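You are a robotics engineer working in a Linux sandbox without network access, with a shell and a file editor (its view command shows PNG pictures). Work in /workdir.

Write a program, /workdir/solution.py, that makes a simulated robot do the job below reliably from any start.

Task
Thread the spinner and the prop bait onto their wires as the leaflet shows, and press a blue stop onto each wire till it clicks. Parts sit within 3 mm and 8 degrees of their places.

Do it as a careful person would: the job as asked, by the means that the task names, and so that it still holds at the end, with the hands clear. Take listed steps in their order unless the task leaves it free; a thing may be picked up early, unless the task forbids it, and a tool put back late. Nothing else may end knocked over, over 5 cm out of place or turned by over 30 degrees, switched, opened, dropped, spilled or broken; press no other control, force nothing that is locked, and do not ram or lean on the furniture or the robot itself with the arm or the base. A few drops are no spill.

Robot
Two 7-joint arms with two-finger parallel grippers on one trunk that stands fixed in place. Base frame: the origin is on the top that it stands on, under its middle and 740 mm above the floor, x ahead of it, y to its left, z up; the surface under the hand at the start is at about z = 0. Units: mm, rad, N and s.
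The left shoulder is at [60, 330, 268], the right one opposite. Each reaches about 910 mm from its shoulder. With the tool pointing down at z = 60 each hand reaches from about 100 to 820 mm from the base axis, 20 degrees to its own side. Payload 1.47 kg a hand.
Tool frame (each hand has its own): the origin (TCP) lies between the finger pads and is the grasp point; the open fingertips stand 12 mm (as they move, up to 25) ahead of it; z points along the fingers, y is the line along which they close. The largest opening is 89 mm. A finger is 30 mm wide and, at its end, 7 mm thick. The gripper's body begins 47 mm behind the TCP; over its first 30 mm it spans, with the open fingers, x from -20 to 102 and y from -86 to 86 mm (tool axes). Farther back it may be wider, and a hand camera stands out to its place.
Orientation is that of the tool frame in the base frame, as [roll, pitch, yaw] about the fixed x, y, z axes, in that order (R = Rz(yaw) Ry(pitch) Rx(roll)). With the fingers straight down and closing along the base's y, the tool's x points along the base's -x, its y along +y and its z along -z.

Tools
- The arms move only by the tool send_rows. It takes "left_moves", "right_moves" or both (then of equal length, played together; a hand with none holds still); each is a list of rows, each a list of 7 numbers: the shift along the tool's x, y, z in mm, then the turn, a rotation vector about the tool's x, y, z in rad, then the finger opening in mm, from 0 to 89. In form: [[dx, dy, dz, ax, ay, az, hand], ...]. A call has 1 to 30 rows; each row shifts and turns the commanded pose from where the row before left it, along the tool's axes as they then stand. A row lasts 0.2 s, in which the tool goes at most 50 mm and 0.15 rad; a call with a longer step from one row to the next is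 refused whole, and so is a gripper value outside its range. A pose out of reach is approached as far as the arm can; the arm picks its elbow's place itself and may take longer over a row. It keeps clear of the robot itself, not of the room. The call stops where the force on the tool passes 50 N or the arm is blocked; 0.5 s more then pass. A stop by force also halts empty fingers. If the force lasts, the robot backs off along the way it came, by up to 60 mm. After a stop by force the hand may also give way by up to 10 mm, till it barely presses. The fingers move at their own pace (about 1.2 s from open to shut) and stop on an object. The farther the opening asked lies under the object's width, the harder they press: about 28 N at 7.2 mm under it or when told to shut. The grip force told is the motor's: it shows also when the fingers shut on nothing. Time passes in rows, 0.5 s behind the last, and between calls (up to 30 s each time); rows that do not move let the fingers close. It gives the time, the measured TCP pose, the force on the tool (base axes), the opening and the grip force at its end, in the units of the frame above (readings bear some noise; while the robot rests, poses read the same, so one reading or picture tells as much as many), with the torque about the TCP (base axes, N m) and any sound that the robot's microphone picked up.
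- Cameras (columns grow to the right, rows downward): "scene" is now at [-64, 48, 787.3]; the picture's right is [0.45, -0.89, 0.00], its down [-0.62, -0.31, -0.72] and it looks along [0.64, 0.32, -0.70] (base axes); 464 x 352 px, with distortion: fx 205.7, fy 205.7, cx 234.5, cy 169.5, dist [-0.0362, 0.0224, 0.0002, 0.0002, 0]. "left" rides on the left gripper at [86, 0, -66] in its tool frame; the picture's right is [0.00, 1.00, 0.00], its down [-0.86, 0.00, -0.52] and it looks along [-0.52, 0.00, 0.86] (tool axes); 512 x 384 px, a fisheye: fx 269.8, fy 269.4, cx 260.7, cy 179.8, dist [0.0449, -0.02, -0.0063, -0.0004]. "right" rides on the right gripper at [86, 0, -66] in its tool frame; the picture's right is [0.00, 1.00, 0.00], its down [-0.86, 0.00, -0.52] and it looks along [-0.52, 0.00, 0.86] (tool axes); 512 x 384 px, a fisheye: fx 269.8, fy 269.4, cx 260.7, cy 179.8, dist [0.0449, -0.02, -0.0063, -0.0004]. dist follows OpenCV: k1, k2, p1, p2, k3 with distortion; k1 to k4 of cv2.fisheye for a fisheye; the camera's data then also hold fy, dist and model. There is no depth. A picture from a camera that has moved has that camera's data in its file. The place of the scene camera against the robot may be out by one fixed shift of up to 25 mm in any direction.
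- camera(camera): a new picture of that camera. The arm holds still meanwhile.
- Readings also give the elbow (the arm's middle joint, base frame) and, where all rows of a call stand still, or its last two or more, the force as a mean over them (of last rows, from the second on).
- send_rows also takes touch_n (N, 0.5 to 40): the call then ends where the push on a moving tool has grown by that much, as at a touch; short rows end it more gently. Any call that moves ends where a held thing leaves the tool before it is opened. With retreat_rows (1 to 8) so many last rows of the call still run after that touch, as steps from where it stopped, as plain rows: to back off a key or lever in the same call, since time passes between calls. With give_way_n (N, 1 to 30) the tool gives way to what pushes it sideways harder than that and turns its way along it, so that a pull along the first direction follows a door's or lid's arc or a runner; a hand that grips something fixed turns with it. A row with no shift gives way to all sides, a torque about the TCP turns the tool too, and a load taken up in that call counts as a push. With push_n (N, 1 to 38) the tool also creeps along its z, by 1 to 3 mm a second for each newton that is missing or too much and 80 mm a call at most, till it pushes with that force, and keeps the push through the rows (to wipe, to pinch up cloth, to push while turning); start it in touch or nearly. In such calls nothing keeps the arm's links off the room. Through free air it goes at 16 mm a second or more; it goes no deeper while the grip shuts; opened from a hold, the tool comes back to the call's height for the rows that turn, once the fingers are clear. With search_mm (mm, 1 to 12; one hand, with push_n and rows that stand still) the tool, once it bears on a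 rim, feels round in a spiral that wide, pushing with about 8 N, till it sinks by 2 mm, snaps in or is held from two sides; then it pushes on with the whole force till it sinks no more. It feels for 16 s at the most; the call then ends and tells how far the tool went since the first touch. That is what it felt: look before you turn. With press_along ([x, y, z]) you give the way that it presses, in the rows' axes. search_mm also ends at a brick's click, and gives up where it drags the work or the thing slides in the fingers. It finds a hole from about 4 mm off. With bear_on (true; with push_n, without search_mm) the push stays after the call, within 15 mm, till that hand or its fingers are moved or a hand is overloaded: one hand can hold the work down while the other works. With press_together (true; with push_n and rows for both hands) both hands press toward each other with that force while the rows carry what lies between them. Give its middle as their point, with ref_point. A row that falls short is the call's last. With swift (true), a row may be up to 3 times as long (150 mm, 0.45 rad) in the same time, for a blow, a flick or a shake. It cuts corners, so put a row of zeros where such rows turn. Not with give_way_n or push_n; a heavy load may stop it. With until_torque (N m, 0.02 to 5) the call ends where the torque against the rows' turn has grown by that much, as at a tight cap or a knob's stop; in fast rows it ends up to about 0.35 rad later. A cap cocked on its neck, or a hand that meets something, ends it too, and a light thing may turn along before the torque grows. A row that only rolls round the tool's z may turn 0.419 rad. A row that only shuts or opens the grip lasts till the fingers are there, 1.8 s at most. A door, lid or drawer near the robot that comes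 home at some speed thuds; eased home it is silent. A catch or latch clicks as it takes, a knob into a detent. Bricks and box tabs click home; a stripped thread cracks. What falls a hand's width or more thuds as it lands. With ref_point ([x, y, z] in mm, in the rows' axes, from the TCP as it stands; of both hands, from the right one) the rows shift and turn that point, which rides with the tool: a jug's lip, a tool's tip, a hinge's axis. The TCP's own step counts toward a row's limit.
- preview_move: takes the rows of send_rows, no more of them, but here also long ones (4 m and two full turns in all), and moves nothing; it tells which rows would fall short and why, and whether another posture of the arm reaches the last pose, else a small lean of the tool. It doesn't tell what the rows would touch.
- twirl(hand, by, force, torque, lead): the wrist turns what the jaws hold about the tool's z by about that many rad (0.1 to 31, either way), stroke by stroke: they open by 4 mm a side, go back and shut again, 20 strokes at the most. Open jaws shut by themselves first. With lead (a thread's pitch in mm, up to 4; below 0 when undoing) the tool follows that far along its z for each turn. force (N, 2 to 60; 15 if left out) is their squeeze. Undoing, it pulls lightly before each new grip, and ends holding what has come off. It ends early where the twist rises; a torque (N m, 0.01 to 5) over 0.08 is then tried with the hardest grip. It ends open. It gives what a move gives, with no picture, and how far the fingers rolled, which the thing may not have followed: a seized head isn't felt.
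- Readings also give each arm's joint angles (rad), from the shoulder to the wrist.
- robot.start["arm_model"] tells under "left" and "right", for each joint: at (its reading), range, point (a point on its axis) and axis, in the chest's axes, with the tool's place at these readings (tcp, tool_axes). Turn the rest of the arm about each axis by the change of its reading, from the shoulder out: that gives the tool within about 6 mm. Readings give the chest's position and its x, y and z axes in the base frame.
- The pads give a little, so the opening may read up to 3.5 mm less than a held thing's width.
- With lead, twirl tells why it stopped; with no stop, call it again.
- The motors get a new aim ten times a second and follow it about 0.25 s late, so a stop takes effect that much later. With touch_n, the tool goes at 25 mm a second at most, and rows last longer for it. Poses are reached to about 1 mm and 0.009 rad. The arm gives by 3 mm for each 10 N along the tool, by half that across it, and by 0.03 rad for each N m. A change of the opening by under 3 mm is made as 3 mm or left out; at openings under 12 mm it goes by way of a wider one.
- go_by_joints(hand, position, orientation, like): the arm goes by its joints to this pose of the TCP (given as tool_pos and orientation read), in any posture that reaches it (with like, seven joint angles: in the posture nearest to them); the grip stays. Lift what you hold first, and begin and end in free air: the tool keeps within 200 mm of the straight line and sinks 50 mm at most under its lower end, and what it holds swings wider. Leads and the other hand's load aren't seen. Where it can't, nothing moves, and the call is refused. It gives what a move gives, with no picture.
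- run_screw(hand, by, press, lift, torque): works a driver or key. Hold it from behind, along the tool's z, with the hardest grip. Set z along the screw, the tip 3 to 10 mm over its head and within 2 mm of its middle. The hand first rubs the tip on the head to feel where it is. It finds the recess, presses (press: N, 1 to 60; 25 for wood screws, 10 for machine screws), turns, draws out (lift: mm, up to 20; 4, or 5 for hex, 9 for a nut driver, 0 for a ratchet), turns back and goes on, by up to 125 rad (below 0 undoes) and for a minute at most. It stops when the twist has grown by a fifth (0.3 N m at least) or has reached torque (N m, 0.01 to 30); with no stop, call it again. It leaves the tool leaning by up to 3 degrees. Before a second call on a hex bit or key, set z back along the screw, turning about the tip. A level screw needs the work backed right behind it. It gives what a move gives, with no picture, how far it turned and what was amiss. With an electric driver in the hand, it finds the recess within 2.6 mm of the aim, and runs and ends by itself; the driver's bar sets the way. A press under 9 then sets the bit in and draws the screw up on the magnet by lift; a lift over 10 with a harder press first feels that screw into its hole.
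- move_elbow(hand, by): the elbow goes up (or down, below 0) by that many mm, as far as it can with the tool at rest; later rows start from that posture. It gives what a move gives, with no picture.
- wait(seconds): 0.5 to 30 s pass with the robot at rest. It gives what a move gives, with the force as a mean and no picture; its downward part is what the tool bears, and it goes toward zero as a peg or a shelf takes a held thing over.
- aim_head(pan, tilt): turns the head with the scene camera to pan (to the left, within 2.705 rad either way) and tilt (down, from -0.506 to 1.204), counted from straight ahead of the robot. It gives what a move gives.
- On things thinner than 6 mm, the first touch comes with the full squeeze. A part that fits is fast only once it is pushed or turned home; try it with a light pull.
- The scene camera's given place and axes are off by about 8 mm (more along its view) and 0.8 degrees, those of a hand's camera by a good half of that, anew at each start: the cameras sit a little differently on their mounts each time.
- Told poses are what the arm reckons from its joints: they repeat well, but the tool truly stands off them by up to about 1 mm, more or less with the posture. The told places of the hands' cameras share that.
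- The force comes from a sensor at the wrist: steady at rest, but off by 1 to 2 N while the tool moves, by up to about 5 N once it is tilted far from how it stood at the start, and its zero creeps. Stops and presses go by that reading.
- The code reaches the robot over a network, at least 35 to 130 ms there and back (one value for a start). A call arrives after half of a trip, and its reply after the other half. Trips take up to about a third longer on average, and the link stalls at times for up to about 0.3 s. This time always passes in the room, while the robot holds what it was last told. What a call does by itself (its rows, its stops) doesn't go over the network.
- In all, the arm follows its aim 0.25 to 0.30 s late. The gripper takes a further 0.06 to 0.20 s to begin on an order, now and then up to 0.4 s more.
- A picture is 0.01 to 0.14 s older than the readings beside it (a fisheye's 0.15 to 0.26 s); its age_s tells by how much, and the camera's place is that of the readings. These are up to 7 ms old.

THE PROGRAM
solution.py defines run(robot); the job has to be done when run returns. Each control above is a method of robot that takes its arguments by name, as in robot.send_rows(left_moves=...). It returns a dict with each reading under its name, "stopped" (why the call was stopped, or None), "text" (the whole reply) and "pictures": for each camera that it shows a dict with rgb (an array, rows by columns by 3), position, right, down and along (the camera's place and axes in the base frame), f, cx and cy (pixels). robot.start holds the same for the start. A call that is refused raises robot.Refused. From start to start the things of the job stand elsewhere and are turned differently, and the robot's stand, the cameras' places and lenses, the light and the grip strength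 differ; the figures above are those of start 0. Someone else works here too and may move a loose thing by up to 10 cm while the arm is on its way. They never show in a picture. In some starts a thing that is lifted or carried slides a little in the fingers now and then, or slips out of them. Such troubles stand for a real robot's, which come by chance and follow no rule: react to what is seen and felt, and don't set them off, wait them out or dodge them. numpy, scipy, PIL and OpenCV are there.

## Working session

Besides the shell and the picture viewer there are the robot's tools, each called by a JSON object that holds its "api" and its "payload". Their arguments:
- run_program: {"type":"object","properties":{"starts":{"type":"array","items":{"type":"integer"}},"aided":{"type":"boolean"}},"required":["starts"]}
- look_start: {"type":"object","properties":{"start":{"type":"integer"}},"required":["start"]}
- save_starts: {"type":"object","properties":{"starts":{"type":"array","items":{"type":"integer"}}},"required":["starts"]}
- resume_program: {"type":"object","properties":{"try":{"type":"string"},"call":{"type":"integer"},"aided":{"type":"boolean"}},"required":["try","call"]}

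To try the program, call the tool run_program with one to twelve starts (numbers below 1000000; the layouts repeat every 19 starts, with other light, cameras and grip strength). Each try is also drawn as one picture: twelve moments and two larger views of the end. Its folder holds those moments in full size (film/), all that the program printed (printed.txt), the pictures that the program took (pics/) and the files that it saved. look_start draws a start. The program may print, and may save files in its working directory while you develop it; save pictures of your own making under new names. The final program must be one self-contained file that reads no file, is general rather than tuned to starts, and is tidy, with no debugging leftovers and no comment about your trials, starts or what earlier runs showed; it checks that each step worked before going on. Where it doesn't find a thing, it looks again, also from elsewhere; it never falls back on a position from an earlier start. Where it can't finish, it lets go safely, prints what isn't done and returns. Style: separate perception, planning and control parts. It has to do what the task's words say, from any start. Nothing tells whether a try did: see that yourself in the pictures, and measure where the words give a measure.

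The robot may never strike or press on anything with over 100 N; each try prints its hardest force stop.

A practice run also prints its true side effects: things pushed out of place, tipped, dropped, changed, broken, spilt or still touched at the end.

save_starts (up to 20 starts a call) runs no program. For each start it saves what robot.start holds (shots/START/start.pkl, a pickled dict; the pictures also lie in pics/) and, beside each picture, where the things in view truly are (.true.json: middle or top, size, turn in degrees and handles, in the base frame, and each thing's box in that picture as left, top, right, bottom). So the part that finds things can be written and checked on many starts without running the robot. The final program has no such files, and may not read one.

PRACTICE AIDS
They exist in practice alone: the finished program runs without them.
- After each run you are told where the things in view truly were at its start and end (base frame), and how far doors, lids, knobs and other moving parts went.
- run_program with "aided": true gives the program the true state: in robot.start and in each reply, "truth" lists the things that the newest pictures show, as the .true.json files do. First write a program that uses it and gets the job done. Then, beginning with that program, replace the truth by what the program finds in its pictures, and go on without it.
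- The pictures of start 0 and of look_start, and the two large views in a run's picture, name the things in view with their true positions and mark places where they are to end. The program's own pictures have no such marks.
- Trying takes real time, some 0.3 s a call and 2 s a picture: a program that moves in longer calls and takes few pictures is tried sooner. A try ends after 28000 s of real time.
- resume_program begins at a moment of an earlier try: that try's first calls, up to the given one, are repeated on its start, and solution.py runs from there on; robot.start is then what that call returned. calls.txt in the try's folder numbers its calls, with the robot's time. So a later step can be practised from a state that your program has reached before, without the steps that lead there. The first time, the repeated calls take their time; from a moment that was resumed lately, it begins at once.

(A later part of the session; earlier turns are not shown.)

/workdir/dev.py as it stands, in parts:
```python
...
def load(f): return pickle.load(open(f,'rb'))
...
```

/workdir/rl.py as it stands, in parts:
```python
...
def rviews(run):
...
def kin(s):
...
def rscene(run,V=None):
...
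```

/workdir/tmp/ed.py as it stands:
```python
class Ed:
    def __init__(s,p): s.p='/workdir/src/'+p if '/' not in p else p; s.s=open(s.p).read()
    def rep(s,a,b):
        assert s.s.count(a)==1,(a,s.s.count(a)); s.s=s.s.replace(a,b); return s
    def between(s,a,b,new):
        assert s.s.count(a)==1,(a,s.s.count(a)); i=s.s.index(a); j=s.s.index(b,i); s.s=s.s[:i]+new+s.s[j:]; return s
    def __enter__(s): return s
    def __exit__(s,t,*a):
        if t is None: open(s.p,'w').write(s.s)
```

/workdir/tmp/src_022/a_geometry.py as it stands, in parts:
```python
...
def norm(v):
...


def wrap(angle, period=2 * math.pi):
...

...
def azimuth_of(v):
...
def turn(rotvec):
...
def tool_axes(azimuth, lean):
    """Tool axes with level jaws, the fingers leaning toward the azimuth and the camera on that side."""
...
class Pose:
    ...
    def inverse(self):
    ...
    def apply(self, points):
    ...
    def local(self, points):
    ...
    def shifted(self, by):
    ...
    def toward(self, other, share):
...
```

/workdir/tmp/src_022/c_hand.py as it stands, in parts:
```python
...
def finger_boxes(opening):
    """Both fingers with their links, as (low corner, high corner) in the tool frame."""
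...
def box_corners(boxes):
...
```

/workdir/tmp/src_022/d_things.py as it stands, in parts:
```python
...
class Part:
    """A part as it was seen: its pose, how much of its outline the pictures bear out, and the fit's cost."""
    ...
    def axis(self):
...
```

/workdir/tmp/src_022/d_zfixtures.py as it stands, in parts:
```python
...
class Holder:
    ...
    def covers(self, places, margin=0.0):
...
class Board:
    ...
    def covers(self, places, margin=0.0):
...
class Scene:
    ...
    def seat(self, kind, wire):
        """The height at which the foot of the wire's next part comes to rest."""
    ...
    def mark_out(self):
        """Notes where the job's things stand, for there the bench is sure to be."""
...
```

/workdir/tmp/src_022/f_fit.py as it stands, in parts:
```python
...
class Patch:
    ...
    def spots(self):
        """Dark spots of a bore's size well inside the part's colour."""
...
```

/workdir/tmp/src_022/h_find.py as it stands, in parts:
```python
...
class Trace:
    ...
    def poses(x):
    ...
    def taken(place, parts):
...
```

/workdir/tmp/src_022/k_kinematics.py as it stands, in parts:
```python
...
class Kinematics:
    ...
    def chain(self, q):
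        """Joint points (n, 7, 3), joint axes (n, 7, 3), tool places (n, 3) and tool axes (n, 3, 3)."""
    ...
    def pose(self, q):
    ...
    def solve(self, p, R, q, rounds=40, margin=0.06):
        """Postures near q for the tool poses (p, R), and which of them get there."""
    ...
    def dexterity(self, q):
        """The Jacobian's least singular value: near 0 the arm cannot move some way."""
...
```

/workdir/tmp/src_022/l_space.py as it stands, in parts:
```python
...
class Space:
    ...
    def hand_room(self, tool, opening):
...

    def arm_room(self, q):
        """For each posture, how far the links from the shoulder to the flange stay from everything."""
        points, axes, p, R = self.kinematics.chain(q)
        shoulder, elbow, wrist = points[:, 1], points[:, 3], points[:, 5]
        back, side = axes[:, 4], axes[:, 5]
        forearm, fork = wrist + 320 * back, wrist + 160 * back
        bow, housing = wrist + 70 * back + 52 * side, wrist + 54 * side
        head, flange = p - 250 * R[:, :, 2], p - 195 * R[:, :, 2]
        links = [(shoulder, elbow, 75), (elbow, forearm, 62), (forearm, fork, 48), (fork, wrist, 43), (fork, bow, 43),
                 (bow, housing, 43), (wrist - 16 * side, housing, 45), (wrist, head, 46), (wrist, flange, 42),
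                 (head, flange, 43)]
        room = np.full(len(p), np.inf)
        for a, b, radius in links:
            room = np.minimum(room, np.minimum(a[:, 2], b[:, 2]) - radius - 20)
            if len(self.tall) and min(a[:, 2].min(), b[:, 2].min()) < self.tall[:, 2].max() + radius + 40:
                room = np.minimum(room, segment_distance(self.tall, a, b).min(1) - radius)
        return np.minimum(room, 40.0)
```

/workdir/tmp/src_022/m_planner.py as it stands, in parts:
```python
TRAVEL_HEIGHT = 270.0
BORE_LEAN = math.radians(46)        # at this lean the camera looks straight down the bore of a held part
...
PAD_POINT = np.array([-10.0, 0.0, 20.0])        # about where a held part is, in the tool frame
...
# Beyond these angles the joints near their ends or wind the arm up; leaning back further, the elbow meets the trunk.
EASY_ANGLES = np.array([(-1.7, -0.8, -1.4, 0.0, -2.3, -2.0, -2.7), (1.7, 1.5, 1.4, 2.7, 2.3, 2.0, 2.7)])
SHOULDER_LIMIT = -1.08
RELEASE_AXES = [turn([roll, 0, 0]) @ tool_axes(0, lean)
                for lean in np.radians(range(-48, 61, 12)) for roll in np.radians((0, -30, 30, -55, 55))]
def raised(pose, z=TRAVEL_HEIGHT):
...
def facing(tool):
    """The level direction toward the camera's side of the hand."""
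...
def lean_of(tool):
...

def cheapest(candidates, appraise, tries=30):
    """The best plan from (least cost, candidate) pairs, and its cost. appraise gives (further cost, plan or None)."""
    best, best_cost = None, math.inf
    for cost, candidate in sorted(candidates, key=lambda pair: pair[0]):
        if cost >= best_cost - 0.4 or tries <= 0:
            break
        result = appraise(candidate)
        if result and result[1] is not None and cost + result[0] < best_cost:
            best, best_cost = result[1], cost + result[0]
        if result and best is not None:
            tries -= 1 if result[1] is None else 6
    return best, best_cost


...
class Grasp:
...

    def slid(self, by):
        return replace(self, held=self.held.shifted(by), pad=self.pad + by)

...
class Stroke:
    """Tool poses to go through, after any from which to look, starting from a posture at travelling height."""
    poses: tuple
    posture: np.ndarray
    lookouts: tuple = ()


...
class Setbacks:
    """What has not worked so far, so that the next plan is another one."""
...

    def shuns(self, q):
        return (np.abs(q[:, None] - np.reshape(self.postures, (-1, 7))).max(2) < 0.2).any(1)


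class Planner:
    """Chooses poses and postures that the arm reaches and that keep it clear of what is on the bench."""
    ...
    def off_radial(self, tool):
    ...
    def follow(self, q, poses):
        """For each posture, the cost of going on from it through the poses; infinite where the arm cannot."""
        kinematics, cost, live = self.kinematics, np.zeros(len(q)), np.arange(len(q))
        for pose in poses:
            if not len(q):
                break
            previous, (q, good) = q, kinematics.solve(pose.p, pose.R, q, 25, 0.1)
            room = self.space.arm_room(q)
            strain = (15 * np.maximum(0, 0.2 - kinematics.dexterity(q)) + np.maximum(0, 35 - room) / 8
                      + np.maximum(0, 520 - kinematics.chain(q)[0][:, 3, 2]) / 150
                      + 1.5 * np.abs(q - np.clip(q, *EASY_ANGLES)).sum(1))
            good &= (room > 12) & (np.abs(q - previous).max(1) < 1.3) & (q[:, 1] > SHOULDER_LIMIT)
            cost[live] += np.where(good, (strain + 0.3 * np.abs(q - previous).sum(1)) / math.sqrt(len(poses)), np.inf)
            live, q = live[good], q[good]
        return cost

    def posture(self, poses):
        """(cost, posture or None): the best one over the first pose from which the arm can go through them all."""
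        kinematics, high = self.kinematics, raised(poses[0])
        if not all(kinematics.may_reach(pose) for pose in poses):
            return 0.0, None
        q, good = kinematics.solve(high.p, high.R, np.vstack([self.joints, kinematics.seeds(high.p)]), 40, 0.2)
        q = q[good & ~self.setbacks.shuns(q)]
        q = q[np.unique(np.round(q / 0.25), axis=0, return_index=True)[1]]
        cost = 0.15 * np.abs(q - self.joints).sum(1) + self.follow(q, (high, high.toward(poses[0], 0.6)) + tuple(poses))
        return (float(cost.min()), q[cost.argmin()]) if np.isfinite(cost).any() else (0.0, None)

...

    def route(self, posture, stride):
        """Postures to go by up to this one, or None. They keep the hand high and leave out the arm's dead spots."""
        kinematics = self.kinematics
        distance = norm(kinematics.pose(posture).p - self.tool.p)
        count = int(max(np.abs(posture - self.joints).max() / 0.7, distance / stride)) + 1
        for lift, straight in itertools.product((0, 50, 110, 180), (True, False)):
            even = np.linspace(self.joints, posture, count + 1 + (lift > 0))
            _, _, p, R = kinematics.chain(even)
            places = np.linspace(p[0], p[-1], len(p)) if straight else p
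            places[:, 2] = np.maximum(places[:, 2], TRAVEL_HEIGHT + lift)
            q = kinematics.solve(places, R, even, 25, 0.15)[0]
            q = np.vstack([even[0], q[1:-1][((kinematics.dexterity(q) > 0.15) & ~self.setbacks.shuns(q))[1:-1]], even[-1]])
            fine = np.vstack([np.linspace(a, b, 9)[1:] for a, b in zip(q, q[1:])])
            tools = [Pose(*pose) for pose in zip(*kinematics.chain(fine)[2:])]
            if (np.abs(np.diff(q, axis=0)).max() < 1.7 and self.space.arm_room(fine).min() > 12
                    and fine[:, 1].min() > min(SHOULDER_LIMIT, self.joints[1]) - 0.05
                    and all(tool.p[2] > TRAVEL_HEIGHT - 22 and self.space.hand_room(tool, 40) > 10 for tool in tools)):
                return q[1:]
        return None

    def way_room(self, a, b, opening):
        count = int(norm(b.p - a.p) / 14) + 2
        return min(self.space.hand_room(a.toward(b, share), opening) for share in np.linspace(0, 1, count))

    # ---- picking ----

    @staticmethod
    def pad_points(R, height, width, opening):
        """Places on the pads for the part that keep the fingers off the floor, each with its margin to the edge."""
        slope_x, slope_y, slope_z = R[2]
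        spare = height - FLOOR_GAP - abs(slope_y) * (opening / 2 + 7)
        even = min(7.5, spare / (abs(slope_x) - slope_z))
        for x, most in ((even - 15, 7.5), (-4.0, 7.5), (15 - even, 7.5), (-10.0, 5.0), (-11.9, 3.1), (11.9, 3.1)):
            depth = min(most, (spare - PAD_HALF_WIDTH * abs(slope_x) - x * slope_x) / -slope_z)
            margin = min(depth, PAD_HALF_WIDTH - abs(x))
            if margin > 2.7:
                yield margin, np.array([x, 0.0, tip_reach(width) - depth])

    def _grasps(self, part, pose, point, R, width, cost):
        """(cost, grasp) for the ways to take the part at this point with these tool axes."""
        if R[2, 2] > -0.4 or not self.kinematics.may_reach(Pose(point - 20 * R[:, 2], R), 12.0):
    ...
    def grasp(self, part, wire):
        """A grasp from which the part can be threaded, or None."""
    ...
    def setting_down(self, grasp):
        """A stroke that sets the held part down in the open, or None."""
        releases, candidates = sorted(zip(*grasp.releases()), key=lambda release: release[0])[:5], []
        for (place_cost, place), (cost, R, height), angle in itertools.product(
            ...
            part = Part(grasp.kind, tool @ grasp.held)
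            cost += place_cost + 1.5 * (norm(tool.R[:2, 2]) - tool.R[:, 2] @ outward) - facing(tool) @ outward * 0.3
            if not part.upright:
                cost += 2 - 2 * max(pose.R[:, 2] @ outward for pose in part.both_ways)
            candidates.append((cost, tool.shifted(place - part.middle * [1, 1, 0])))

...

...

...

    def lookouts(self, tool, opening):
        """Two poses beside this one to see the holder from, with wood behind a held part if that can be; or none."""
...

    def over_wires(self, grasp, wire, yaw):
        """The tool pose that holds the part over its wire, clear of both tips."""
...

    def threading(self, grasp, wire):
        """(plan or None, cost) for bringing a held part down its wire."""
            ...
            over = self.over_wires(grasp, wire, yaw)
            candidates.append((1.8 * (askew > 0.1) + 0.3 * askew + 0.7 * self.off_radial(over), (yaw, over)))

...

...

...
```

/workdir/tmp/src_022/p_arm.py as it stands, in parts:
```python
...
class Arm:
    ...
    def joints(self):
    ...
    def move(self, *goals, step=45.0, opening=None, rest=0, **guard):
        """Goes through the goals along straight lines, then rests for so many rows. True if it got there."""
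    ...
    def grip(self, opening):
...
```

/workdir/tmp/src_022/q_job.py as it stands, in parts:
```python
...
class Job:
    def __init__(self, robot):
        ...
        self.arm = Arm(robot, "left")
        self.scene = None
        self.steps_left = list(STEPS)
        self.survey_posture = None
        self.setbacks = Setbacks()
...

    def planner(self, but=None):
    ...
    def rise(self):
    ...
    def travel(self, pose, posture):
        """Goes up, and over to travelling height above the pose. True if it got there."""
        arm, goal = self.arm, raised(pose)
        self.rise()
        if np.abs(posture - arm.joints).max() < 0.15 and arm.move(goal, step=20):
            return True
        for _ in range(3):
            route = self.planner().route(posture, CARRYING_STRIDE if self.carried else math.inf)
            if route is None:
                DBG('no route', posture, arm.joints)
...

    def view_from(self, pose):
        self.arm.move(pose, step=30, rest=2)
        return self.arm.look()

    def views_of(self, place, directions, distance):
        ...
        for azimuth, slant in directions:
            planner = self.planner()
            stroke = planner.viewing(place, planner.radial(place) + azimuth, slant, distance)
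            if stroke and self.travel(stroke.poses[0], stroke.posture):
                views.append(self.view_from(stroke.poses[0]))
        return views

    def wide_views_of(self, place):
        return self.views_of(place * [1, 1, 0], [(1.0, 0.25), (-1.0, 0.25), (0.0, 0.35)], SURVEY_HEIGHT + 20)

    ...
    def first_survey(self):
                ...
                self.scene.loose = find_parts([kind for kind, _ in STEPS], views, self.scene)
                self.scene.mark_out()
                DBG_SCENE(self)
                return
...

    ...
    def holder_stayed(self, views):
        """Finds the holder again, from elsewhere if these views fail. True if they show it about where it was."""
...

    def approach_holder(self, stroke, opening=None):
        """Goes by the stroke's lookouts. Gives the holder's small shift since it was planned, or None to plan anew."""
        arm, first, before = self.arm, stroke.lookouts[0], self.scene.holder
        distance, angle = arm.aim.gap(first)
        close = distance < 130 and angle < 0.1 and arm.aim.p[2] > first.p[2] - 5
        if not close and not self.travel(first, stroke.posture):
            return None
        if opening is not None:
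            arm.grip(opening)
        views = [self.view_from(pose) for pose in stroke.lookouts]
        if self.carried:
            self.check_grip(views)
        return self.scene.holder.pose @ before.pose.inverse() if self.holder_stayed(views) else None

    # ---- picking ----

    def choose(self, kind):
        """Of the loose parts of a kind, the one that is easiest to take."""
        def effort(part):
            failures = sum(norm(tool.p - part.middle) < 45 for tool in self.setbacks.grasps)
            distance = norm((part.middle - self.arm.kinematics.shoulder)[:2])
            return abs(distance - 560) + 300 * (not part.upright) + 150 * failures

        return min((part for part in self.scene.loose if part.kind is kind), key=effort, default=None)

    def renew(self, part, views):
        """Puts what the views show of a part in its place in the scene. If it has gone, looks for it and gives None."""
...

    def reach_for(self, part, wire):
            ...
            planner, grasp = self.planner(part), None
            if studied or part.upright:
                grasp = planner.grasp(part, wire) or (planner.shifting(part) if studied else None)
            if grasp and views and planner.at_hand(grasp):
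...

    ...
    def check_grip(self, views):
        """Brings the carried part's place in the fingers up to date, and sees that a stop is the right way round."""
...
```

```bash
cd /workdir; python tmp/refu.py | cut -c1-260; grep -h REFUSED runs/02[12]*/dbg.txt | cut -d' ' -f2- | sort | uniq -c
```

```text
021_start0 279 [-0.3  0.   0.6  2.1  1.8 -0.5 -1.4] [-0.1 -0.1  0.2  2.2  1.2  0.1 -1.3] {'d0': 0.1, 'd1': 0.11, 'dmin': 0.0, 'dq': 0.58, 'dev': 17.52, 'sink': 0.0, 'dist': 40.91} elbow [114. 317. 560.]
021_start1 120 [-0.1 -0.1  0.3  2.4 -0.8  0.2  1. ] [-0.  -0.1 -0.1  2.3 -1.5 -0.3  1.3] {'d0': 0.14, 'd1': 0.04, 'dmin': 0.01, 'dq': 0.66, 'dev': 17.24, 'sink': 0.0, 'dist': 66.94} elbow [ 74. 314. 565.]
021_start12 81 [-0.8  0.1  0.8  2.   2.2 -0.5 -1.9] [-0.5 -0.1  0.4  2.3  1.6 -0.  -1.7] {'d0': 0.14, 'd1': 0.07, 'dmin': 0.0, 'dq': 0.6, 'dev': 20.57, 'sink': 0.0, 'dist': 56.56} elbow [123. 342. 559.]
021_start12 82 [-0.8  0.   0.8  1.9  2.5 -0.6 -2.2] [-0.5 -0.2  0.4  2.2  1.8 -0.1 -1.8] {'d0': 0.17, 'd1': 0.04, 'dmin': 0.02, 'dq': 0.65, 'dev': 21.38, 'sink': 0.0, 'dist': 69.76} elbow [118. 340. 560.]
021_start12 84 [-0.6 -0.1  0.5  2.   2.1 -0.3 -2. ] [-0.4 -0.2  0.3  2.2  1.6  0.1 -1.7] {'d0': 0.06, 'd1': 0.11, 'dmin': 0.02, 'dq': 0.45, 'dev': 12.97, 'sink': 0.0, 'dist': 92.93} elbow [ 90. 322. 564.]
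021_start4 223 [-0.6 -0.3  0.1  2.4 -2.1 -0.6  1.7] [-0.3 -0.1  0.1  2.3 -1.6 -0.   1.6] {'d0': 0.16, 'd1': 0.07, 'dmin': 0.01, 'dq': 0.57, 'dev': 7.76, 'sink': 0.0, 'dist': 122.57} elbow [ 43. 312. 565.]
021_start4 224 [-0.7 -0.3  0.2  2.2 -2.3 -0.7  2. ] [-0.4 -0.1  0.2  2.2 -1.7 -0.1  1.7] {'d0': 0.21, 'd1': 0.04, 'dmin': 0.01, 'dq': 0.6, 'dev': 11.09, 'sink': 0.0, 'dist': 143.22} elbow [ 39. 300. 563.]
021_start4 225 [-0.7 -0.3  0.3  2.1 -2.4 -0.8  2.1] [-0.4 -0.1  0.2  2.1 -1.7 -0.1  1.8] {'d0': 0.25, 'd1': 0.04, 'dmin': 0.01, 'dq': 0.71, 'dev': 18.26, 'sink': 0.0, 'dist': 163.25} elbow [ 41. 295. 563.]
021_start4 227 [-0.6 -0.2  0.3  2.  -2.  -0.4  2. ] [-0.5 -0.1  0.4  2.1 -1.5  0.   1.7] {'d0': 0.09, 'd1': 0.08, 'dmin': 0.01, 'dq': 0.53, 'dev': 15.71, 'sink': 0.0, 'dist': 75.39} elbow [ 68. 315. 565.]
021_start4 228 [-0.8 -0.1  0.5  1.7 -2.4 -0.5  2.4] [-0.5 -0.1  0.5  1.9 -1.7 -0.   1.9] {'d0': 0.11, 'd1': 0.08, 'dmin': 0.02, 'dq': 0.66, 'dev': 16.59, 'sink': 0.0, 'dist': 100.07} elbow [ 80. 313. 565.]
021_start4 230 [-0.7 -0.   0.6  1.6 -2.2 -0.3  2.4] [-0.5 -0.   0.5  1.9 -1.6  0.1  1.9] {'d0': 0.01, 'd1': 0.12, 'dmin': 0.01, 'dq': 0.59, 'dev': 11.33, 'sink': 0.0, 'dist': 94.79} elbow [105. 328. 562.]
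021_start4 231 [-1.9 -0.2  1.6  1.4 -2.2 -0.5  2.6] [-1.4 -0.1  1.2  1.6 -1.8 -0.2  2.2] {'d0': 0.11, 'd1': 0.03, 'dmin': 0.03, 'dq': 0.49, 'dev': 14.37, 'sink': 0.0, 'dist': 48.6} elbow [129. 290. 555.]
021_start4 233 [-1.6 -0.3  1.3  1.4 -1.6 -0.4  2.2] [-1.  -0.1  0.8  1.8 -1.4  0.1  1.9] {'d0': 0.04, 'd1': 0.11, 'dmin': 0.0, 'dq': 0.62, 'dev': 25.72, 'sink': 0.0, 'dist': 187.89} elbow [113. 269. 554.]
021_start4 234 [-2.3 -0.5  1.4  0.9 -1.7 -0.7  2.8] [-1.6 -0.3  1.1  1.3 -1.5 -0.3  2.4] {'d0': 0.08, 'd1': 0.02, 'dmin': 0.02, 'dq': 0.67, 'dev': 30.15, 'sink': 0.0, 'dist': 88.4} elbow [186. 261. 529.]
021_start4 236 [-2.  -0.4  1.1  1.  -1.5 -0.5  2.7] [-1.4 -0.3  0.9  1.4 -1.3 -0.2  2.3] {'d0': 0.05, 'd1': 0.05, 'dmin': 0.04, 'dq': 0.59, 'dev': 21.82, 'sink': 0.0, 'dist': 90.26} elbow [145. 256. 543.]
021_start4 237 [-2.4 -0.5  1.3  0.6 -1.6 -0.6  3.1] [-1.7 -0.3  1.   1.1 -1.4 -0.2  2.5] {'d0': 0.02, 'd1': 0.04, 'dmin': 0.01, 'dq': 0.67, 'dev': 37.46, 'sink': 0.0, 'dist': 109.52} elbow [177. 285. 538.]
021_start4 238 [-2.4 -0.5  1.3  0.6 -1.6 -0.6  3.1] [-1.7 -0.3  1.   1.1 -1.4 -0.2  2.5] {'d0': 0.02, 'd1': 0.04, 'dmin': 0.01, 'dq': 0.68, 'dev': 38.63, 'sink': 0.0, 'dist': 110.29} elbow [178. 286. 538.]
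021_start4 264 [-0.4 -0.3  0.1  2.5 -0.8  0.2  1. ] [-0.3  0.1 -0.3  2.1 -1.4 -0.4  1.2] {'d0': 0.16, 'd1': 0.07, 'dmin': 0.01, 'dq': 0.58, 'dev': 20.88, 'sink': 0.0, 'dist': 138.41} elbow [ 24. 308. 563.]
021_start4 265 [-0.2 -0.4  0.   2.5 -0.6  0.3  0.8] [-0.2  0.1 -0.3  2.  -1.3 -0.4  1.1] {'d0': 0.24, 'd1': 0.07, 'dmin': 0.01, 'dq': 0.72, 'dev': 15.97, 'sink': 0.0, 'dist': 152.59} elbow [ -1. 314. 559.]
021_start4 267 [-0.2 -0.1 -0.2  2.1 -1.  -0.   0.9] [-0.1  0.2 -0.4  1.8 -1.5 -0.5  1.2] {'d0': 0.07, 'd1': 0.1, 'dmin': 0.0, 'dq': 0.54, 'dev': 20.25, 'sink': 0.0, 'dist': 67.93} elbow [ 74. 342. 565.]
021_start6 634 [ 0.2  0.1 -0.7  2.1  1.   0.3 -1.1] [ 0.3  0.2 -0.3  2.   1.6 -0.4 -1.2] {'d0': 0.16, 'd1': 0.07, 'dmin': 0.01, 'dq': 0.65, 'dev': 28.12, 'sink': 0.0, 'dist': 137.17} elbow [128. 349. 557.]
021_start6 678 [ 0.8 -0.9 -0.6  2.7  1.8 -0.3  2.3] [ 0.8 -0.9 -0.6  2.7  1.1 -0.1  2.1] {'d0': 0.08, 'd1': 0.14, 'dmin': 0.02, 'dq': 0.66, 'dev': 10.03, 'sink': 0.0, 'dist': 60.0} elbow [-70. 499. 475.]
022_start10 179 [ 0.1  0.3 -0.2  1.9 -1.6  0.2  1.7] [ 0.2  0.1 -0.7  2.1 -2.1 -0.7  1.5] {'d0': 0.17, 'd1': 0.21, 'dmin': 0.02, 'dq': 0.95, 'dev': 5.2, 'sink': 0.0, 'dist': 190.86} elbow [192. 324. 535.]
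022_start10 325 [-0.9  0.4  1.5  2.   2.  -0.6 -2.1] [-0.5 -0.1  0.5  2.3  1.3  0.2 -1.6] {'d0': 0.2, 'd1': 0.15, 'dmin': 0.01, 'dq': 1.04, 'dev': 39.13, 'sink': 20.39, 'dist': 167.95} elbow [167. 384. 541.]
022_start10 326 [-1.   0.4  1.5  1.8  2.1 -0.6 -2.5] [-0.  -0.3 -0.2  2.4  1.   0.5 -1.4] {'d0': 0.21, 'd1': 0.27, 'dmin': 0.01, 'dq': 1.7, 'dev': 64.77, 'sink': 10.63, 'dist': 164.81} elbow [167. 393. 539.]
022_start10 327 [-1.   0.3  1.5  1.8  2.1 -0.6 -2.4] [-1.1 -0.4  1.1  2.2  1.1  0.2 -0.9] {'d0': 0.17, 'd1': 0.21, 'dmin': 0.0, 'dq': 1.49, 'dev': 48.84, 'sink': 0.0, 'dist': 57.32} elbow [149. 374. 549.]
022_start10 377 [ 0.2 -0.4  0.   2.5  2.2 -0.6 -1.7] [-0.2 -0.3  0.   2.4  1.1  0.5 -1.5] {'d0': 0.2, 'd1': 0.27, 'dmin': 0.02, 'dq': 1.12, 'dev': 38.38, 'sink': 0.0, 'dist': 157.16} elbow [-17. 342. 555.]
022_start10 843 [-0.3 -0.1 -0.1  2.3 -0.9  0.2  1.1] [-0.2  0.1 -0.3  2.1 -2.1 -0.8  1.5] {'d0': 0.16, 'd1': 0.24, 'dmin': 0.0, 'dq': 1.17, 'dev': 63.47, 'sink': 0.0, 'dist': 146.39} elbow [ 92. 342. 564.]
022_start12 116 [-0.4 -0.2  0.   2.4 -0.9  0.2  1.1] [ 0.2  0.  -0.6  2.1 -2.1 -0.7  1.5] {'d0': 0.15, 'd1': 0.2, 'dmin': 0.01, 'dq': 1.16, 'dev': 67.42, 'sink': 0.0, 'dist': 166.34} elbow [ 51. 325. 566.]
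022_start12 1409 [-0.4  0.7  0.4  1.3 -1.5  0.2  1.1] [-0.5 -0.2  0.1  2.5 -1.9 -0.7  1.3] {'d0': 0.15, 'd1': 0.2, 'dmin': 0.01, 'dq': 1.16, 'dev': 17.04, 'sink': 0.0, 'dist': 406.58} elbow [268. 402. 469.]
022_start13 533 [ 0.3 -0.4 -0.   2.5  2.2 -0.6 -1.7] [-0.2 -0.3 -0.1  2.5  1.   0.6 -1.5] {'d0': 0.2, 'd1': 0.31, 'dmin': 0.02, 'dq': 1.23, 'dev': 56.54, 'sink': 0.0, 'dist': 92.15} elbow [-10. 350. 557.]
022_start13 1159 [-0.  -0.7 -0.1  2.8  1.3  0.6 -2. ] [ 0.4 -0.   0.2  2.2  2.1 -0.9 -1.3] {'d0': 0.28, 'd1': 0.28, 'dmin': 0.02, 'dq': 1.5, 'dev': 63.86, 'sink': 0.0, 'dist': 48.78} elbow [-95. 332. 522.]
022_start16 1609 [-1.  -0.7  0.7  2.4 -2.7 -1.4  0.2] [-1.  -0.7  0.7  2.4 -2.7 -1.4 -0.4] {'d0': 0.42, 'd1': 0.41, 'dmin': 0.41, 'dq': 0.6, 'dev': 0.08, 'sink': 0.0, 'dist': 10.95} elbow [ -3. 169. 511.]
022_start16 1657 [-1.  -0.7  0.7  2.4 -2.7 -1.4  0.2] [-0.9 -0.7  0.7  2.4 -2.7 -1.4 -1.1] {'d0': 0.42, 'd1': 0.41, 'dmin': 0.41, 'dq': 1.3, 'dev': 0.28, 'sink': 0.0, 'dist': 20.25} elbow [ -3. 169. 510.]
022_start16 1861 [ 1.4  0.5 -2.1  1.8  0.9  1.8  1. ] [ 0.6 -0.4 -0.9  2.   0.3  1.3  1. ] {'d0': 0.3, 'd1': 0.29, 'dmin': 0.03, 'dq': 1.2, 'dev': 76.0, 'sink': 75.45, 'dist': 25.74} elbow [128. 233. 541.]
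022_start16 1862 [ 1.4  0.4 -2.2  2.   1.   1.8  0.5] [ 0.6 -0.5 -1.   2.2  0.6  1.1  0.3] {'d0': 0.32, 'd1': 0.3, 'dmin': 0.04, 'dq': 1.17, 'dev': 86.89, 'sink': 86.65, 'dist': 27.32} elbow [113. 251. 550.]
022_start16 1863 [ 1.2  0.3 -1.9  2.   1.1  1.7  0.1] [ 0.8 -0.4 -1.2  2.2  0.7  1.1 -0. ] {'d0': 0.22, 'd1': 0.23, 'dmin': 0.03, 'dq': 0.73, 'dev': 42.2, 'sink': 40.25, 'dist': 13.17} elbow [130. 282. 553.]
022_start16 1864 [ 1.3  0.3 -2.1  2.2  1.2  1.7 -0.3] [ 0.5 -0.4 -0.9  2.4  0.9  1.  -0.6] {'d0': 0.28, 'd1': 0.29, 'dmin': 0.01, 'dq': 1.18, 'dev': 57.44, 'sink': 53.44, 'dist': 44.67} elbow [118. 280. 556.]
022_start16 1881 [ 0.   0.3  0.1  1.8 -1.   0.5  1.3] [-0.   0.4 -0.7  1.8 -2.  -1.   1.4] {'d0': 0.29, 'd1': 0.3, 'dmin': 0.01, 'dq': 1.55, 'dev': 70.86, 'sink': 0.0, 'dist': 210.04} elbow [197. 320. 532.]
022_start16 1986 [ 0.4 -0.9 -0.6  2.5  2.4 -0.6  2.5] [ 0.4 -0.8 -0.6  2.6  0.8 -0.   2. ] {'d0': 0.32, 'd1': 0.22, 'dmin': 0.04, 'dq': 1.63, 'dev': 72.29, 'sink': 0.0, 'dist': 161.63} elbow [-114.  448.  479.]
022_start16 1987 [ 0.4 -0.9 -0.6  2.5  1.9 -0.4  2.3] [ 0.4 -0.8 -0.6  2.6  0.3  0.1  1.9] {'d0': 0.16, 'd1': 0.32, 'dmin': 0.04, 'dq': 1.63, 'dev': 63.02, 'sink': 0.0, 'dist': 156.78} elbow [-106.  437.  491.]
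022_start16 1988 [ 0.5 -0.9 -0.6  2.3  2.1 -0.5  1.4] [-0.2 -0.8 -0.2  2.6  1.1  0.2  1.7] {'d0': 0.21, 'd1': 0.19, 'dmin': 0.01, 'dq': 0.95, 'dev': 54.71, 'sink': 0.0, 'dist': 29.23} elbow [-95. 451. 491.]
022_start17 1462 [-0.8 -0.3  0.1  2.4 -2.1 -0.6  1.7] [ 0.1 -0.2  0.2  2.4 -1.3  0.9  2.2] {'d0': 0.16, 'd1': 0.41, 'dmin': 0.03, 'dq': 1.47, 'dev': 66.9, 'sink': 0.0, 'dist': 155.84} elbow [ 42. 308. 564.]
022_start7 806 [-0.4  0.   0.1  2.2 -1.6  0.2  1.8] [ 0.6  0.  -0.8  2.1 -2.2 -0.6  1.8] {'d0': 0.17, 'd1': 0.16, 'dmin': 0.01, 'dq': 0.95, 'dev': 40.35, 'sink': 0.0, 'dist': 218.4} elbow [122. 347. 559.]
022_start7 1268 [-0.7 -0.4  0.2  2.5 -2.1 -0.7  1.6] [-0.  -0.2  0.2  2.4 -1.5  0.3  1.8] {'d0': 0.21, 'd1': 0.18, 'dmin': 0.02, 'dq': 0.97, 'dev': 32.13, 'sink': 0.0, 'dist': 190.63} elbow [ 13. 276. 557.]
022_start8 568 [ 0.2 -0.3 -0.1  2.5  0.4  0.5 -2.6] [ 0.3 -0.3  0.2  2.5  2.1 -0.8 -1.3] {'d0': 0.31, 'd1': 0.25, 'dmin': 0.03, 'dq': 1.74, 'dev': 76.47, 'sink': 0.0, 'dist': 134.57} elbow [ 19. 342. 563.]
022_start8 569 [ 0.1 -0.6  0.   2.6  0.8  0.3 -2.3] [ 0.  -0.3  0.5  2.5  2.2 -0.7 -1.4] {'d0': 0.23, 'd1': 0.22, 'dmin': 0.02, 'dq': 1.4, 'dev': 38.02, 'sink': 0.0, 'dist': 117.69} elbow [-50. 337. 545.]
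022_start8 692 [ 0.  -0.6 -0.2  2.8 -1.   0.4  1.1] [ 0.  -0.1 -0.6  2.3 -2.2 -0.7  1.5] {'d0': 0.24, 'd1': 0.21, 'dmin': 0.01, 'dq': 1.2, 'dev': 72.51, 'sink': 0.0, 'dist': 28.25} elbow [-73. 346. 534.]
4947
d0 [0.   0.11 0.19 0.35 0.47 0.5  0.52]
d1 [0.   0.11 0.19 0.35 0.47 0.5  0.52]
dmin [0.   0.04 0.15 0.33 0.46 0.5  0.51]
dq [0.07 0.18 0.32 0.61 0.72 1.08 1.69]
dev [  0.     0.     0.     1.17  16.02  32.3  127.41]
sink [ 0.    0.    0.    0.    4.13 10.03 24.92]
dist [  0.18   0.53   1.04  22.93 141.12 202.32 504.92]
t [0.7 1.  1.2 1.5 2.  2.7 7.2]
off [0.   0.   0.   0.02 0.1  0.16 0.52]
0 30 [1.3 1.4 1.5]
30 60 [1.1 1.4 1.5]
60 80 [1.  1.2 1.4]
80 150 [1.2 1.4 1.5]
150 300 [1.32 1.5  1.6 ]
     82 REFUSED go_by_joints it found no way there; nothing moved
```

```bash
cd /workdir; cat > tmp/e1.py <<'EOF'
exec(open('/workdir/tmp/ed.py').read())
with Ed('m_planner.py') as e:
    e.rep("EASY_ANGLES = np.array([(-1.7, -0.8, -1.4, 0.0, -2.3, -2.0, -2.7), (1.7, 1.5, 1.4, 2.7, 2.3, 2.0, 2.7)])\nSHOULDER_LIMIT = -1.08\n",
"""EASY_ANGLES = np.array([(-1.7, -0.8, -1.4, 0.0, -2.3, -1.0, -2.7), (1.7, 1.5, 1.4, 2.7, 2.3, 2.0, 2.7)])
SHOULDER_LIMIT = -1.08
LEAST_DEXTERITY = 0.08              # below this lie the arm's dead spots, which a move by the joints cannot cross
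CARRYING_LEVELS = (36, 52, 75, 105, 140)        # for the lowest point of a hand and what it carries
""")
    e.rep('''    """Tool poses to go through, after any from which to look, starting from a posture at travelling height."""
    poses: tuple
    posture: np.ndarray
    lookouts: tuple = ()
''','''    """Tool poses to go through, after any from which to look, starting from a posture at travelling height."""
    poses: tuple
    posture: np.ndarray
    lookouts: tuple = ()
''')
    e.rep('''def cheapest(''','''def in_steps(poses, distance, angle):
    """Poses along straight lines through these, the first left out, no farther apart than so much."""
    for a, b in zip(poses, poses[1:]):
        count = max(1, *np.ceil(np.divide(a.gap(b), (distance, angle))).astype(int))
        yield from (a.toward(b, (i + 1) / count) for i in range(count))


def cheapest(''')
    e.rep('''    def slid(self, by):''','''    def at_level(self, tool, level):
        """The pose moved up or down till the lowest point of the hand and the part is at this level."""
        points = np.vstack([self.held.apply(self.kind.outline), *box_corners(finger_boxes(self.width)),
                            *box_corners(PALM_BOXES)])
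        return tool.shifted((level - tool.apply(points)[:, 2].min()) * UP)

    def slid(self, by):''')
    e.rep('''        cost = 0.15 * np.abs(q - self.joints).sum(1) + self.follow(q, (high, high.toward(poses[0], 0.6)) + tuple(poses))
''','''        if not len(q):
            return 0.0, None
        on_the_way = kinematics.dexterity(np.linspace(self.joints, q, 12).reshape(-1, 7)).reshape(12, -1).min(0)
        cost = (0.15 * np.abs(q - self.joints).sum(1) + 0.8 * (on_the_way < LEAST_DEXTERITY)
                + self.follow(q, (high, high.toward(poses[0], 0.6)) + tuple(poses)))
''')
    e.between('''    def route(self, posture, stride):''','''    def way_room(self''','''    def route(self, posture, stride):
        """Postures to go by up to this one, or None. They keep the hand high and leave out the arm's dead spots."""
        kinematics, chance = self.kinematics, np.random.default_rng(len(self.setbacks.postures))
        distance = norm(kinematics.pose(posture).p - self.tool.p)
        count = int(max(np.abs(posture - self.joints).max() / 0.7, distance / stride)) + 1
        least = min(LEAST_DEXTERITY, 0.8 * kinematics.dexterity([self.joints, posture]).min())
        for size, lift, straight in itertools.product(np.linspace(0, 1.5, 16), (0, 50, 110, 180), (True, False)):
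            shares = np.linspace(0, 1, count + 1 + (lift > 0) + 2 * (size > 0))[:, None]
            elbow, wrist, *bends = min(1.0, 3 * size) * chance.normal(0, (0.6, 0.9, 0.2 * size, 0.4 * size))
            swerve = np.sin(math.pi * shares) * [elbow, bends[0], -elbow, 0, wrist, bends[1], -wrist]
            even = self.joints + shares * (posture - self.joints) + swerve
            _, _, p, R = kinematics.chain(even)
            places = np.linspace(p[0], p[-1], len(p)) if straight else p
            places[:, 2] = np.maximum(places[:, 2], TRAVEL_HEIGHT + lift)
            q = np.vstack([self.joints, kinematics.solve(places, R, even, 25, 0.15)[0][1:-1], posture])
            fine = np.vstack([np.linspace(a, b, 13)[1:] for a, b in zip(q, q[1:])])
            tools = [Pose(*pose) for pose in zip(*kinematics.chain(fine)[2:])]
            if (np.abs(np.diff(q, axis=0)).max() < 1.5 and not self.setbacks.shuns(q[1:-1]).any()
                    and kinematics.dexterity(fine).min() > least and self.space.arm_room(fine).min() > 12
                    and fine[:, 1].min() > min(SHOULDER_LIMIT, self.joints[1]) - 0.05
                    and all(tool.p[2] > TRAVEL_HEIGHT - 22 and self.space.hand_room(tool, 40) > 10 for tool in tools)):
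                return q[1:]
        return None

    def can_go(self, poses):
        """Whether the arm gets through these poses along straight lines from where it is, without much strain."""
        return self.follow(self.joints[None], tuple(in_steps((self.tool, *poses), 60, 0.3)))[0] < 9

    def can_carry(self, grasp, poses, room):
        """Whether the hand and its part have this much room all along the way."""
        return all(self.space.load_room((tool @ grasp.held).apply(grasp.kind.outline)) > room
                   and self.space.hand_room(tool, grasp.width) > room for tool in (poses[0], *in_steps(poses, 12, 0.1)))

    def low_way(self, grasp, goals, onward):
        """Start and end of a straight way to over or under one of the goals, or None.

        It is no higher than need be, so that the part cannot fall far. From its end the arm can go to the goal and on."""
        tries = 4
        for level, goal in itertools.product(CARRYING_LEVELS, goals):
            start, end = raised(self.tool, grasp.at_level(self.tool, level).p[2]), grasp.at_level(goal, level)
            if (self.can_carry(grasp, (end, start), 11) and self.can_carry(grasp, (end, goal), -1)
                    and self.can_carry(grasp, (raised(end, onward[0].p[2]), end), 7)):
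                if self.can_go((start, end, goal, *onward)):
                    return start, end
                tries -= 1
                if not tries:
                    break
        return None

''')
with Ed('l_space.py') as e:
    e.rep('''    def arm_room(self, q):''','''    def load_room(self, points):
        return float(min(20.0, points[:, 2].min(), self.tree.query(points, distance_upper_bound=20)[0].min()))

    def arm_room(self, q):''')
EOF
python tmp/e1.py
```

```text
(no output)
```

```bash
cd /workdir; cat > tmp/e2.py <<'EOF'
exec(open('/workdir/tmp/ed.py').read())
with Ed('m_planner.py') as e:
    e.between('''    def low_way(self, grasp, goals, onward):''','''    def way_room(self''','''    def low_way(self, grasp, goals, onward):
        """Start, end and goal of a straight way that leads under or over one of the goals, or None.

        The way is no higher than need be, so that the part cannot fall far.
        """
        ways = ((raised(self.tool, grasp.at_level(self.tool, level).p[2]), grasp.at_level(goal, level), goal)
                for level, goal in itertools.product(CARRYING_LEVELS, goals))
        free = (way for way in ways if self.can_carry(grasp, (raised(way[1], way[2].p[2]), way[1], way[0]), 10))
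        return next((way for way in itertools.islice(free, 4) if self.can_go(way + onward)), None)

''')
    e.between('''    def lookouts(self, tool, opening):''','''    def over_wires(''','''    def views_beside(self, tool, opening):
        """(grey, side, pose) for poses beside this one that see the holder; grey if no wood lies behind a held part."""
        holder, leaflet, options = self.scene.holder, self.scene.leaflet, []
        lean = min(lean_of(tool), BORE_LEAN + 0.06)
        R = tool_axes(azimuth_of(facing(tool)), lean)
        base = Pose(tool.apply(PAD_POINT) - R @ PAD_POINT + 15 * (lean_of(tool) - lean) * UP, R)
        for back, side in itertools.product((70, 45, 100, 10), (50, -50, 75, -75, 110, -110)):
            pose = base.shifted(side * R[:, 1] - (back + 120 * (lean - BORE_LEAN)) * facing(tool))
            eye, pad = pose.apply(CAMERA_MOUNT.p), pose.apply(PAD_POINT)
            behind = eye + (pad - eye) * (eye[2] - holder.TOP) / max(eye[2] - pad[2], 30)
            options.append((bool(holder.covers(behind, 24) or (leaflet and leaflet.pose.local(behind)[1] > -24)), side, pose))
        for option in sorted(options, key=lambda option: (option[0], abs(option[1]) > 100)):
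            if min(self.way_room(option[2], tool, opening), self.way_room(option[2], raised(option[2]), opening)) > 6:
                yield option

    def lookouts(self, tool, opening):
        """Two poses, to the left and to the right of this one, to see the holder from; or none."""
        options = self.views_beside(tool, opening)
        _, side, last = next(options, (None, 0, None))
        return next(((pose, last) for _, other, pose in options if side * other < 0), ())

    def low_approach(self, grasp, stroke):
        """A low way to beside the stroke, as its start, two poses to look from and one to rise to; or None."""
        if self.tool.p[2] > stroke.poses[0].p[2] - 30:
            return None
        options = sorted(self.views_beside(stroke.poses[0], grasp.opening),
                         key=lambda option: 150 * option[0] + abs(option[1]) + norm(option[2].p - self.tool.p))
        way = self.low_way(grasp, [pose for _, _, pose in options[:10]], stroke.poses)
        return way and (way[0], way[1].toward(way[0], 55 / max(55, way[0].gap(way[1])[0])), way[1], way[2])

''')
    e.rep('''            candidates.append((1.8 * (askew > 0.1) + 0.3 * askew + 0.7 * self.off_radial(over), (yaw, over)))''',
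'''            cost = 1.8 * (askew > 0.1) + 0.3 * askew + 0.7 * self.off_radial(over) + 0.3 * over.gap(grasp.tool)[1]
            candidates.append((cost, (yaw, over)))''')
    e.rep('''            cost += place_cost + 1.5 * (norm(tool.R[:2, 2]) - tool.R[:, 2] @ outward) - facing(tool) @ outward * 0.3
''','''            cost += place_cost + 1.5 * (norm(tool.R[:2, 2]) - tool.R[:, 2] @ outward) - facing(tool) @ outward * 0.3
            cost += norm((place - self.tool.p)[:2]) / 400 + 0.2 * tool.gap(self.tool)[1]
''')
with Ed('q_job.py') as e:
    e.between('''    def approach_holder(self''','''    # ---- picking ----''','''    def approach_holder(self, stroke, opening=None):
        """Goes by the stroke's lookouts. Gives the holder's small shift since it was planned, or None to plan anew."""
        arm, first, before = self.arm, stroke.lookouts[0], self.scene.holder
        low = self.carried and self.planner().low_approach(self.carried, stroke)
        distance, angle = arm.aim.gap(first)
        close = distance < 160 and angle < 0.1 and arm.aim.p[2] > first.p[2] - 5
        DBG('low way', low and [pose.p for pose in low]) if self.carried else 0
        if low:
            views = [self.view_from(*low[:2]), self.view_from(low[2])]
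        elif close or self.travel(first, stroke.posture):
            if opening is not None:
                arm.grip(opening)
            views = [self.view_from(pose) for pose in stroke.lookouts]
        else:
            return None
        if self.carried:
            self.check_grip(views)
        if not self.holder_stayed(views):
            return None
        if low and not (self.planner().can_go(low[3:] + stroke.poses) and arm.move(low[3], step=30)):
            DBG('cannot go on', arm.joints)
            self.rise()
            return None
        return self.scene.holder.pose @ before.pose.inverse()

''')
    e.rep('''    def view_from(self, pose):
        self.arm.move(pose, step=30, rest=2)''','''    def view_from(self, *way):
        self.arm.move(*way, step=30, rest=2)''')
    e.rep('''        self.rise()
        stroke = self.planner().setting_down(grasp)
        if stroke is None or not self.travel(stroke.poses[0], stroke.posture):
            return False
        arm.move(stroke.poses[0], step=25)
''','''        planner = self.planner()
        stroke = planner.setting_down(grasp)
        low = stroke and planner.low_way(grasp, stroke.poses[:1], stroke.poses[1:])
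        DBG('low way down', low and [pose.p for pose in low])
        if not (low and arm.move(*low[:2], step=30) or stroke and self.travel(stroke.poses[0], stroke.posture)):
            return False
        arm.move(stroke.poses[0], step=25)
''')
    e.rep('''            if studied or part.upright:
''','''            if studied or self.undisturbed(part):
''')
    e.rep('''    def renew(self, part, views):''','''    def undisturbed(self, part):
        """Whether the part stands where it stood at first. Any other is studied from all sides before it is taken."""
        return part.upright and not self.setbacks.near(part) and any(
            other.kind is part.kind and norm(other.middle - part.middle) < 8 for other in self.first_seen)

    def renew(self, part, views):''')
    e.rep('''            failures = sum(norm(tool.p - part.middle) < 45 for tool in self.setbacks.grasps)
            distance = norm((part.middle - self.arm.kinematics.shoulder)[:2])
            return abs(distance - 560) + 300 * (not part.upright) + 150 * failures
''','''            distance = norm((part.middle - self.arm.kinematics.shoulder)[:2])
            return abs(distance - 560) + 300 * (not self.undisturbed(part)) + 150 * self.setbacks.near(part)
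''')
    e.rep('''        self.scene = None
        self.steps_left''','''        self.scene = None
        self.first_seen = []
        self.steps_left''')
    e.rep('''                self.scene.mark_out()
''','''                self.first_seen = list(self.scene.loose)
                self.scene.mark_out()
''')
with Ed('m_planner.py') as e:
    e.rep('''    def shuns(self, q):''','''    def near(self, part):
        return sum(norm(tool.p - part.middle) < 45 for tool in self.grasps)

    def shuns(self, q):''')
EOF
python tmp/e2.py
cat > tmp/pl1.py <<'EOF'
exec(open('/workdir/rl.py').read()); np.set_printoptions(precision=1)
deg=lambda a:round(math.degrees(a))
for run in sys.argv[1:]:
    s=int(run.split('start')[1]); sc=rscene(run); K=kin(s); q=np.array(load(f'shots/{s%19}/start.pkl')['left_joint angles'])
    q=K.solve(raised(K.pose(q)).p,K.pose(q).R,q)[0][0]; SB=Setbacks()
    print('start',s,deg(sc.holder.yaw))
    for kind,wire in STEPS:
        p=[p for p in sc.loose if p.kind is kind][0]; t0=time.time(); P=Planner(K,sc,q,SB,p); g=P.grasp(p,wire); print('%14s'%kind.name,end=' '); sc.loose.remove(p); yaw=0
        if g:
            r=P.route(g.posture,math.inf); t1=time.time(); q=K.solve(g.hover.p,g.hover.R,g.posture)[0][0]; P=Planner(K,sc,q,SB); th,c=P.threading(g,wire); t2=time.time(); low=P.low_approach(g,th.stroke); t3=time.time(); yaw=th.yaw-sc.holder.yaw
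            print('az',deg(azimuth_of(facing(g.tool))),'->',deg(azimuth_of(facing(th.stroke.lookouts[0]))),'yaw',deg(wrap(yaw)),'c',round(c,1),'t',round(t1-t0,1),round(t2-t1,1),round(t3-t2,1),'hops',r is not None and len(r),'low',low and (round(low[0].p[2]),round(low[2].p[2]),round(low[0].gap(low[2])[0]),round(P.follow(q[None],tuple(in_steps((P.tool,*low,*th.stroke.poses),60,0.3)))[0],1))); q=th.stroke.posture
        else: print('no grasp')
        sc.stacks[wire].append(Part(kind,Pose(np.array([wire.offset,0,sc.seat(kind,wire)]),turn(UP*yaw))))
EOF
python tmp/pl1.py 021_start0 022_start10 022_start13
```

```text
start 0 -134
     propeller az 44 -> 46 yaw -180 c 2.3 t 1.4 0.2 0.2 hops 2 low (85, 66, 52, np.float64(0.4))
         skirt az 1 -> -27 yaw 105 c 2.1 t 2.6 0.7 0.2 hops 3 low (90, 90, 13, np.float64(3.0))
    white bead az -40 -> -39 yaw 135 c 2.0 t 2.0 0.8 0.3 hops 2 low (77, 66, 106, np.float64(2.6))
 bullet weight az -36 -> -34 yaw 135 c 1.1 t 1.7 0.9 0.2 hops 5 low (83, 66, 67, np.float64(0.9))
  striped body az -11 -> -10 yaw 135 c 1.7 t 2.3 0.6 0.3 hops 2 low (91, 86, 56, np.float64(3.9))
      red bead az 21 -> 23 yaw 135 c 2.5 t 1.7 1.0 0.2 hops 2 low (66, 66, 173, np.float64(3.0))
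      red bead az 41 -> -2 yaw 90 c 2.3 t 2.1 0.4 0.2 hops 1 low (68, 68, 74, np.float64(1.5))
 spinner blade az 43 -> -29 yaw -75 c 4.3 t 3.2 0.8 0.3 hops 7 low (82, 91, 207, np.float64(2.3))
          head no grasp
    white bead az 22 -> 24 yaw 135 c 1.8 t 1.4 0.8 0.2 hops 2 low (66, 66, 191, np.float64(1.5))
     propeller az 47 -> 46 yaw -180 c 2.5 t 1.8 0.1 0.2 hops 2 low (85, 66, 70, np.float64(1.3))
          stop az 44 -> 31 yaw 120 c 2.0 t 3.2 0.8 0.2 hops 2 low (66, 66, 253, np.float64(2.0))
          stop az 23 -> 25 yaw 135 c 1.4 t 2.0 0.6 0.2 hops 1 low (66, 66, 121, np.float64(0.5))
start 10 -133
     propeller az 47 -> 47 yaw -180 c 2.3 t 1.6 0.1 0.2 hops 2 low (85, 66, 83, np.float64(0.4))
         skirt az 34 -> 36 yaw 135 c 2.6 t 2.1 0.6 0.4 hops 2 low (129, 129, 169, np.float64(0.8))
    white bead az 67 -> -28 yaw -165 c 2.6 t 1.8 0.7 0.5 hops 2 low (67, 63, 185, np.float64(1.6))
 bullet weight az 10 -> 27 yaw 150 c 2.7 t 2.0 0.8 0.2 hops 3 low (71, 66, 63, np.float64(3.0))
  striped body az 0 -> 17 yaw 150 c 1.8 t 1.5 0.5 0.2 hops 1 low (91, 86, 51, np.float64(0.9))
      red bead az 31 -> 34 yaw 135 c 2.3 t 2.3 0.8 0.2 hops 5 low (66, 66, 155, np.float64(3.4))
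      red bead az 23 -> 25 yaw 135 c 1.4 t 1.0 0.6 0.2 hops 2 low (66, 66, 95, np.float64(0.8))Traceback (most recent call last):
  File "/workdir/tmp/pl1.py", line 8, in <module>
    p=[p for p in sc.loose if p.kind is kind][0]; t0=time.time(); P=Planner(K,sc,q,SB,p); g=P.grasp(p,wire); print('%14s'%kind.name,end=' '); sc.loose.remove(p); yaw=0
      ~~~~~~~~~~~~~~~~~~~~~~~~~~~~~~~~~~~~~~~^^^
IndexError: list index out of range
```

```bash
cd /workdir; cat > tmp/t30.py <<'EOF'
exec(open('/workdir/rl.py').read()); np.set_printoptions(precision=1)
NAME={'propeller':'lure propeller','skirt':'lure skirt','striped body':'striped lure body','head':'lure head','stop':'wire stop'}
for run in sys.argv[1:]:
    V=rviews(run); sc=rscene(run,V); T={}
    for v in V[:8]:
        for t in v.truth or []: T[(t['name'],tuple(np.round(t['centre'])))]=t
    out=[]
    for kind in KINDS:
        ts=[t for t in T.values() if t['name']==NAME.get(kind.name,kind.name)]; ps=[p for p in sc.loose if p.kind is kind]
        need=sum(k is kind for k,w in STEPS)
        if len(ps)<need: out.append(f'{kind.name} MISSING truth {[(t["centre"],t.get("tilt")) for t in ts]}')
        for p in ps:
            t=min(ts,key=lambda t:norm(p.middle-t['centre']),default=None)
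            if t is None or norm((p.middle-t['centre'])[:2])>6 or not p.upright or (t.get('tilt') or 0)>30: out.append(f'{kind.name} {p.middle} ax {p.axis[2]:.1f} truth {t and (t["centre"],t.get("tilt"))}')
    print(run,out)
EOF
python tmp/t30.py 021_start0 021_start1 021_start4 021_start6 021_start7 021_start12 022_start7 022_start8 022_start10 022_start11 022_start12 022_start13 022_start16 022_start17
```

```text
021_start0 ['head [839.7 439.4  12.5] ax -1.0 truth ([841.0, 439.0, 13.0], 0)', 'spinner blade [730.5 572.8  10. ] ax 0.8 truth ([731.0, 573.0, 11.0], 39)']
021_start1 ['propeller [399.2 197.8  25.1] ax 0.8 truth ([409.0, 206.0, 26.0], 0)']
021_start4 []
021_start6 ['white bead [830.1 501.    7. ] ax 1.0 truth ([830.0, 502.0, 7.0], 93)', 'striped body [526.5 257.5  11.9] ax 0.1 truth ([527.0, 258.0, 11.0], 83)']
021_start7 ['skirt [887.8 527.6  13.3] ax 0.0 truth ([886.0, 525.0, 14.0], 81)']
021_start12 ['white bead [866.7 425.4   7.4] ax -0.0 truth ([867.0, 425.0, 7.0], 93)', 'stop [326.9 220.1   5.9] ax 0.0 truth ([327.0, 220.0, 6.0], 90)', 'propeller MISSING truth [([395.0, 272.0, 26.0], 0), ([429.0, 220.0, 26.0], 0)]']
022_start7 ['skirt [887.6 527.8  13.3] ax 0.0 truth ([886.0, 525.0, 14.0], 81)']
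022_start8 []
022_start10 ['white bead [491.7 487.4   7.4] ax -0.0 truth ([492.0, 487.0, 7.0], 0)', 'spinner blade MISSING truth [([672.0, 555.0, 18.0], 23)]']
022_start11 ['white bead MISSING truth [([568.0, 150.0, 7.0], 0), ([408.0, 453.0, 7.0], 0)]', 'propeller MISSING truth [([399.0, 287.0, 26.0], 0), ([447.0, 246.0, 26.0], 0)]']
022_start12 ['white bead [866.6 425.7   7.4] ax -0.0 truth ([867.0, 425.0, 7.0], 93)', 'stop [327.6 220.4   5.8] ax 0.0 truth ([327.0, 220.0, 6.0], 90)', 'propeller MISSING truth [([395.0, 272.0, 26.0], 0), ([429.0, 220.0, 26.0], 0)]']
022_start13 []
022_start16 ['stop MISSING truth [([740.0, 311.0, 7.0], 0), ([346.0, 392.0, 7.0], 0)]']
022_start17 []
```

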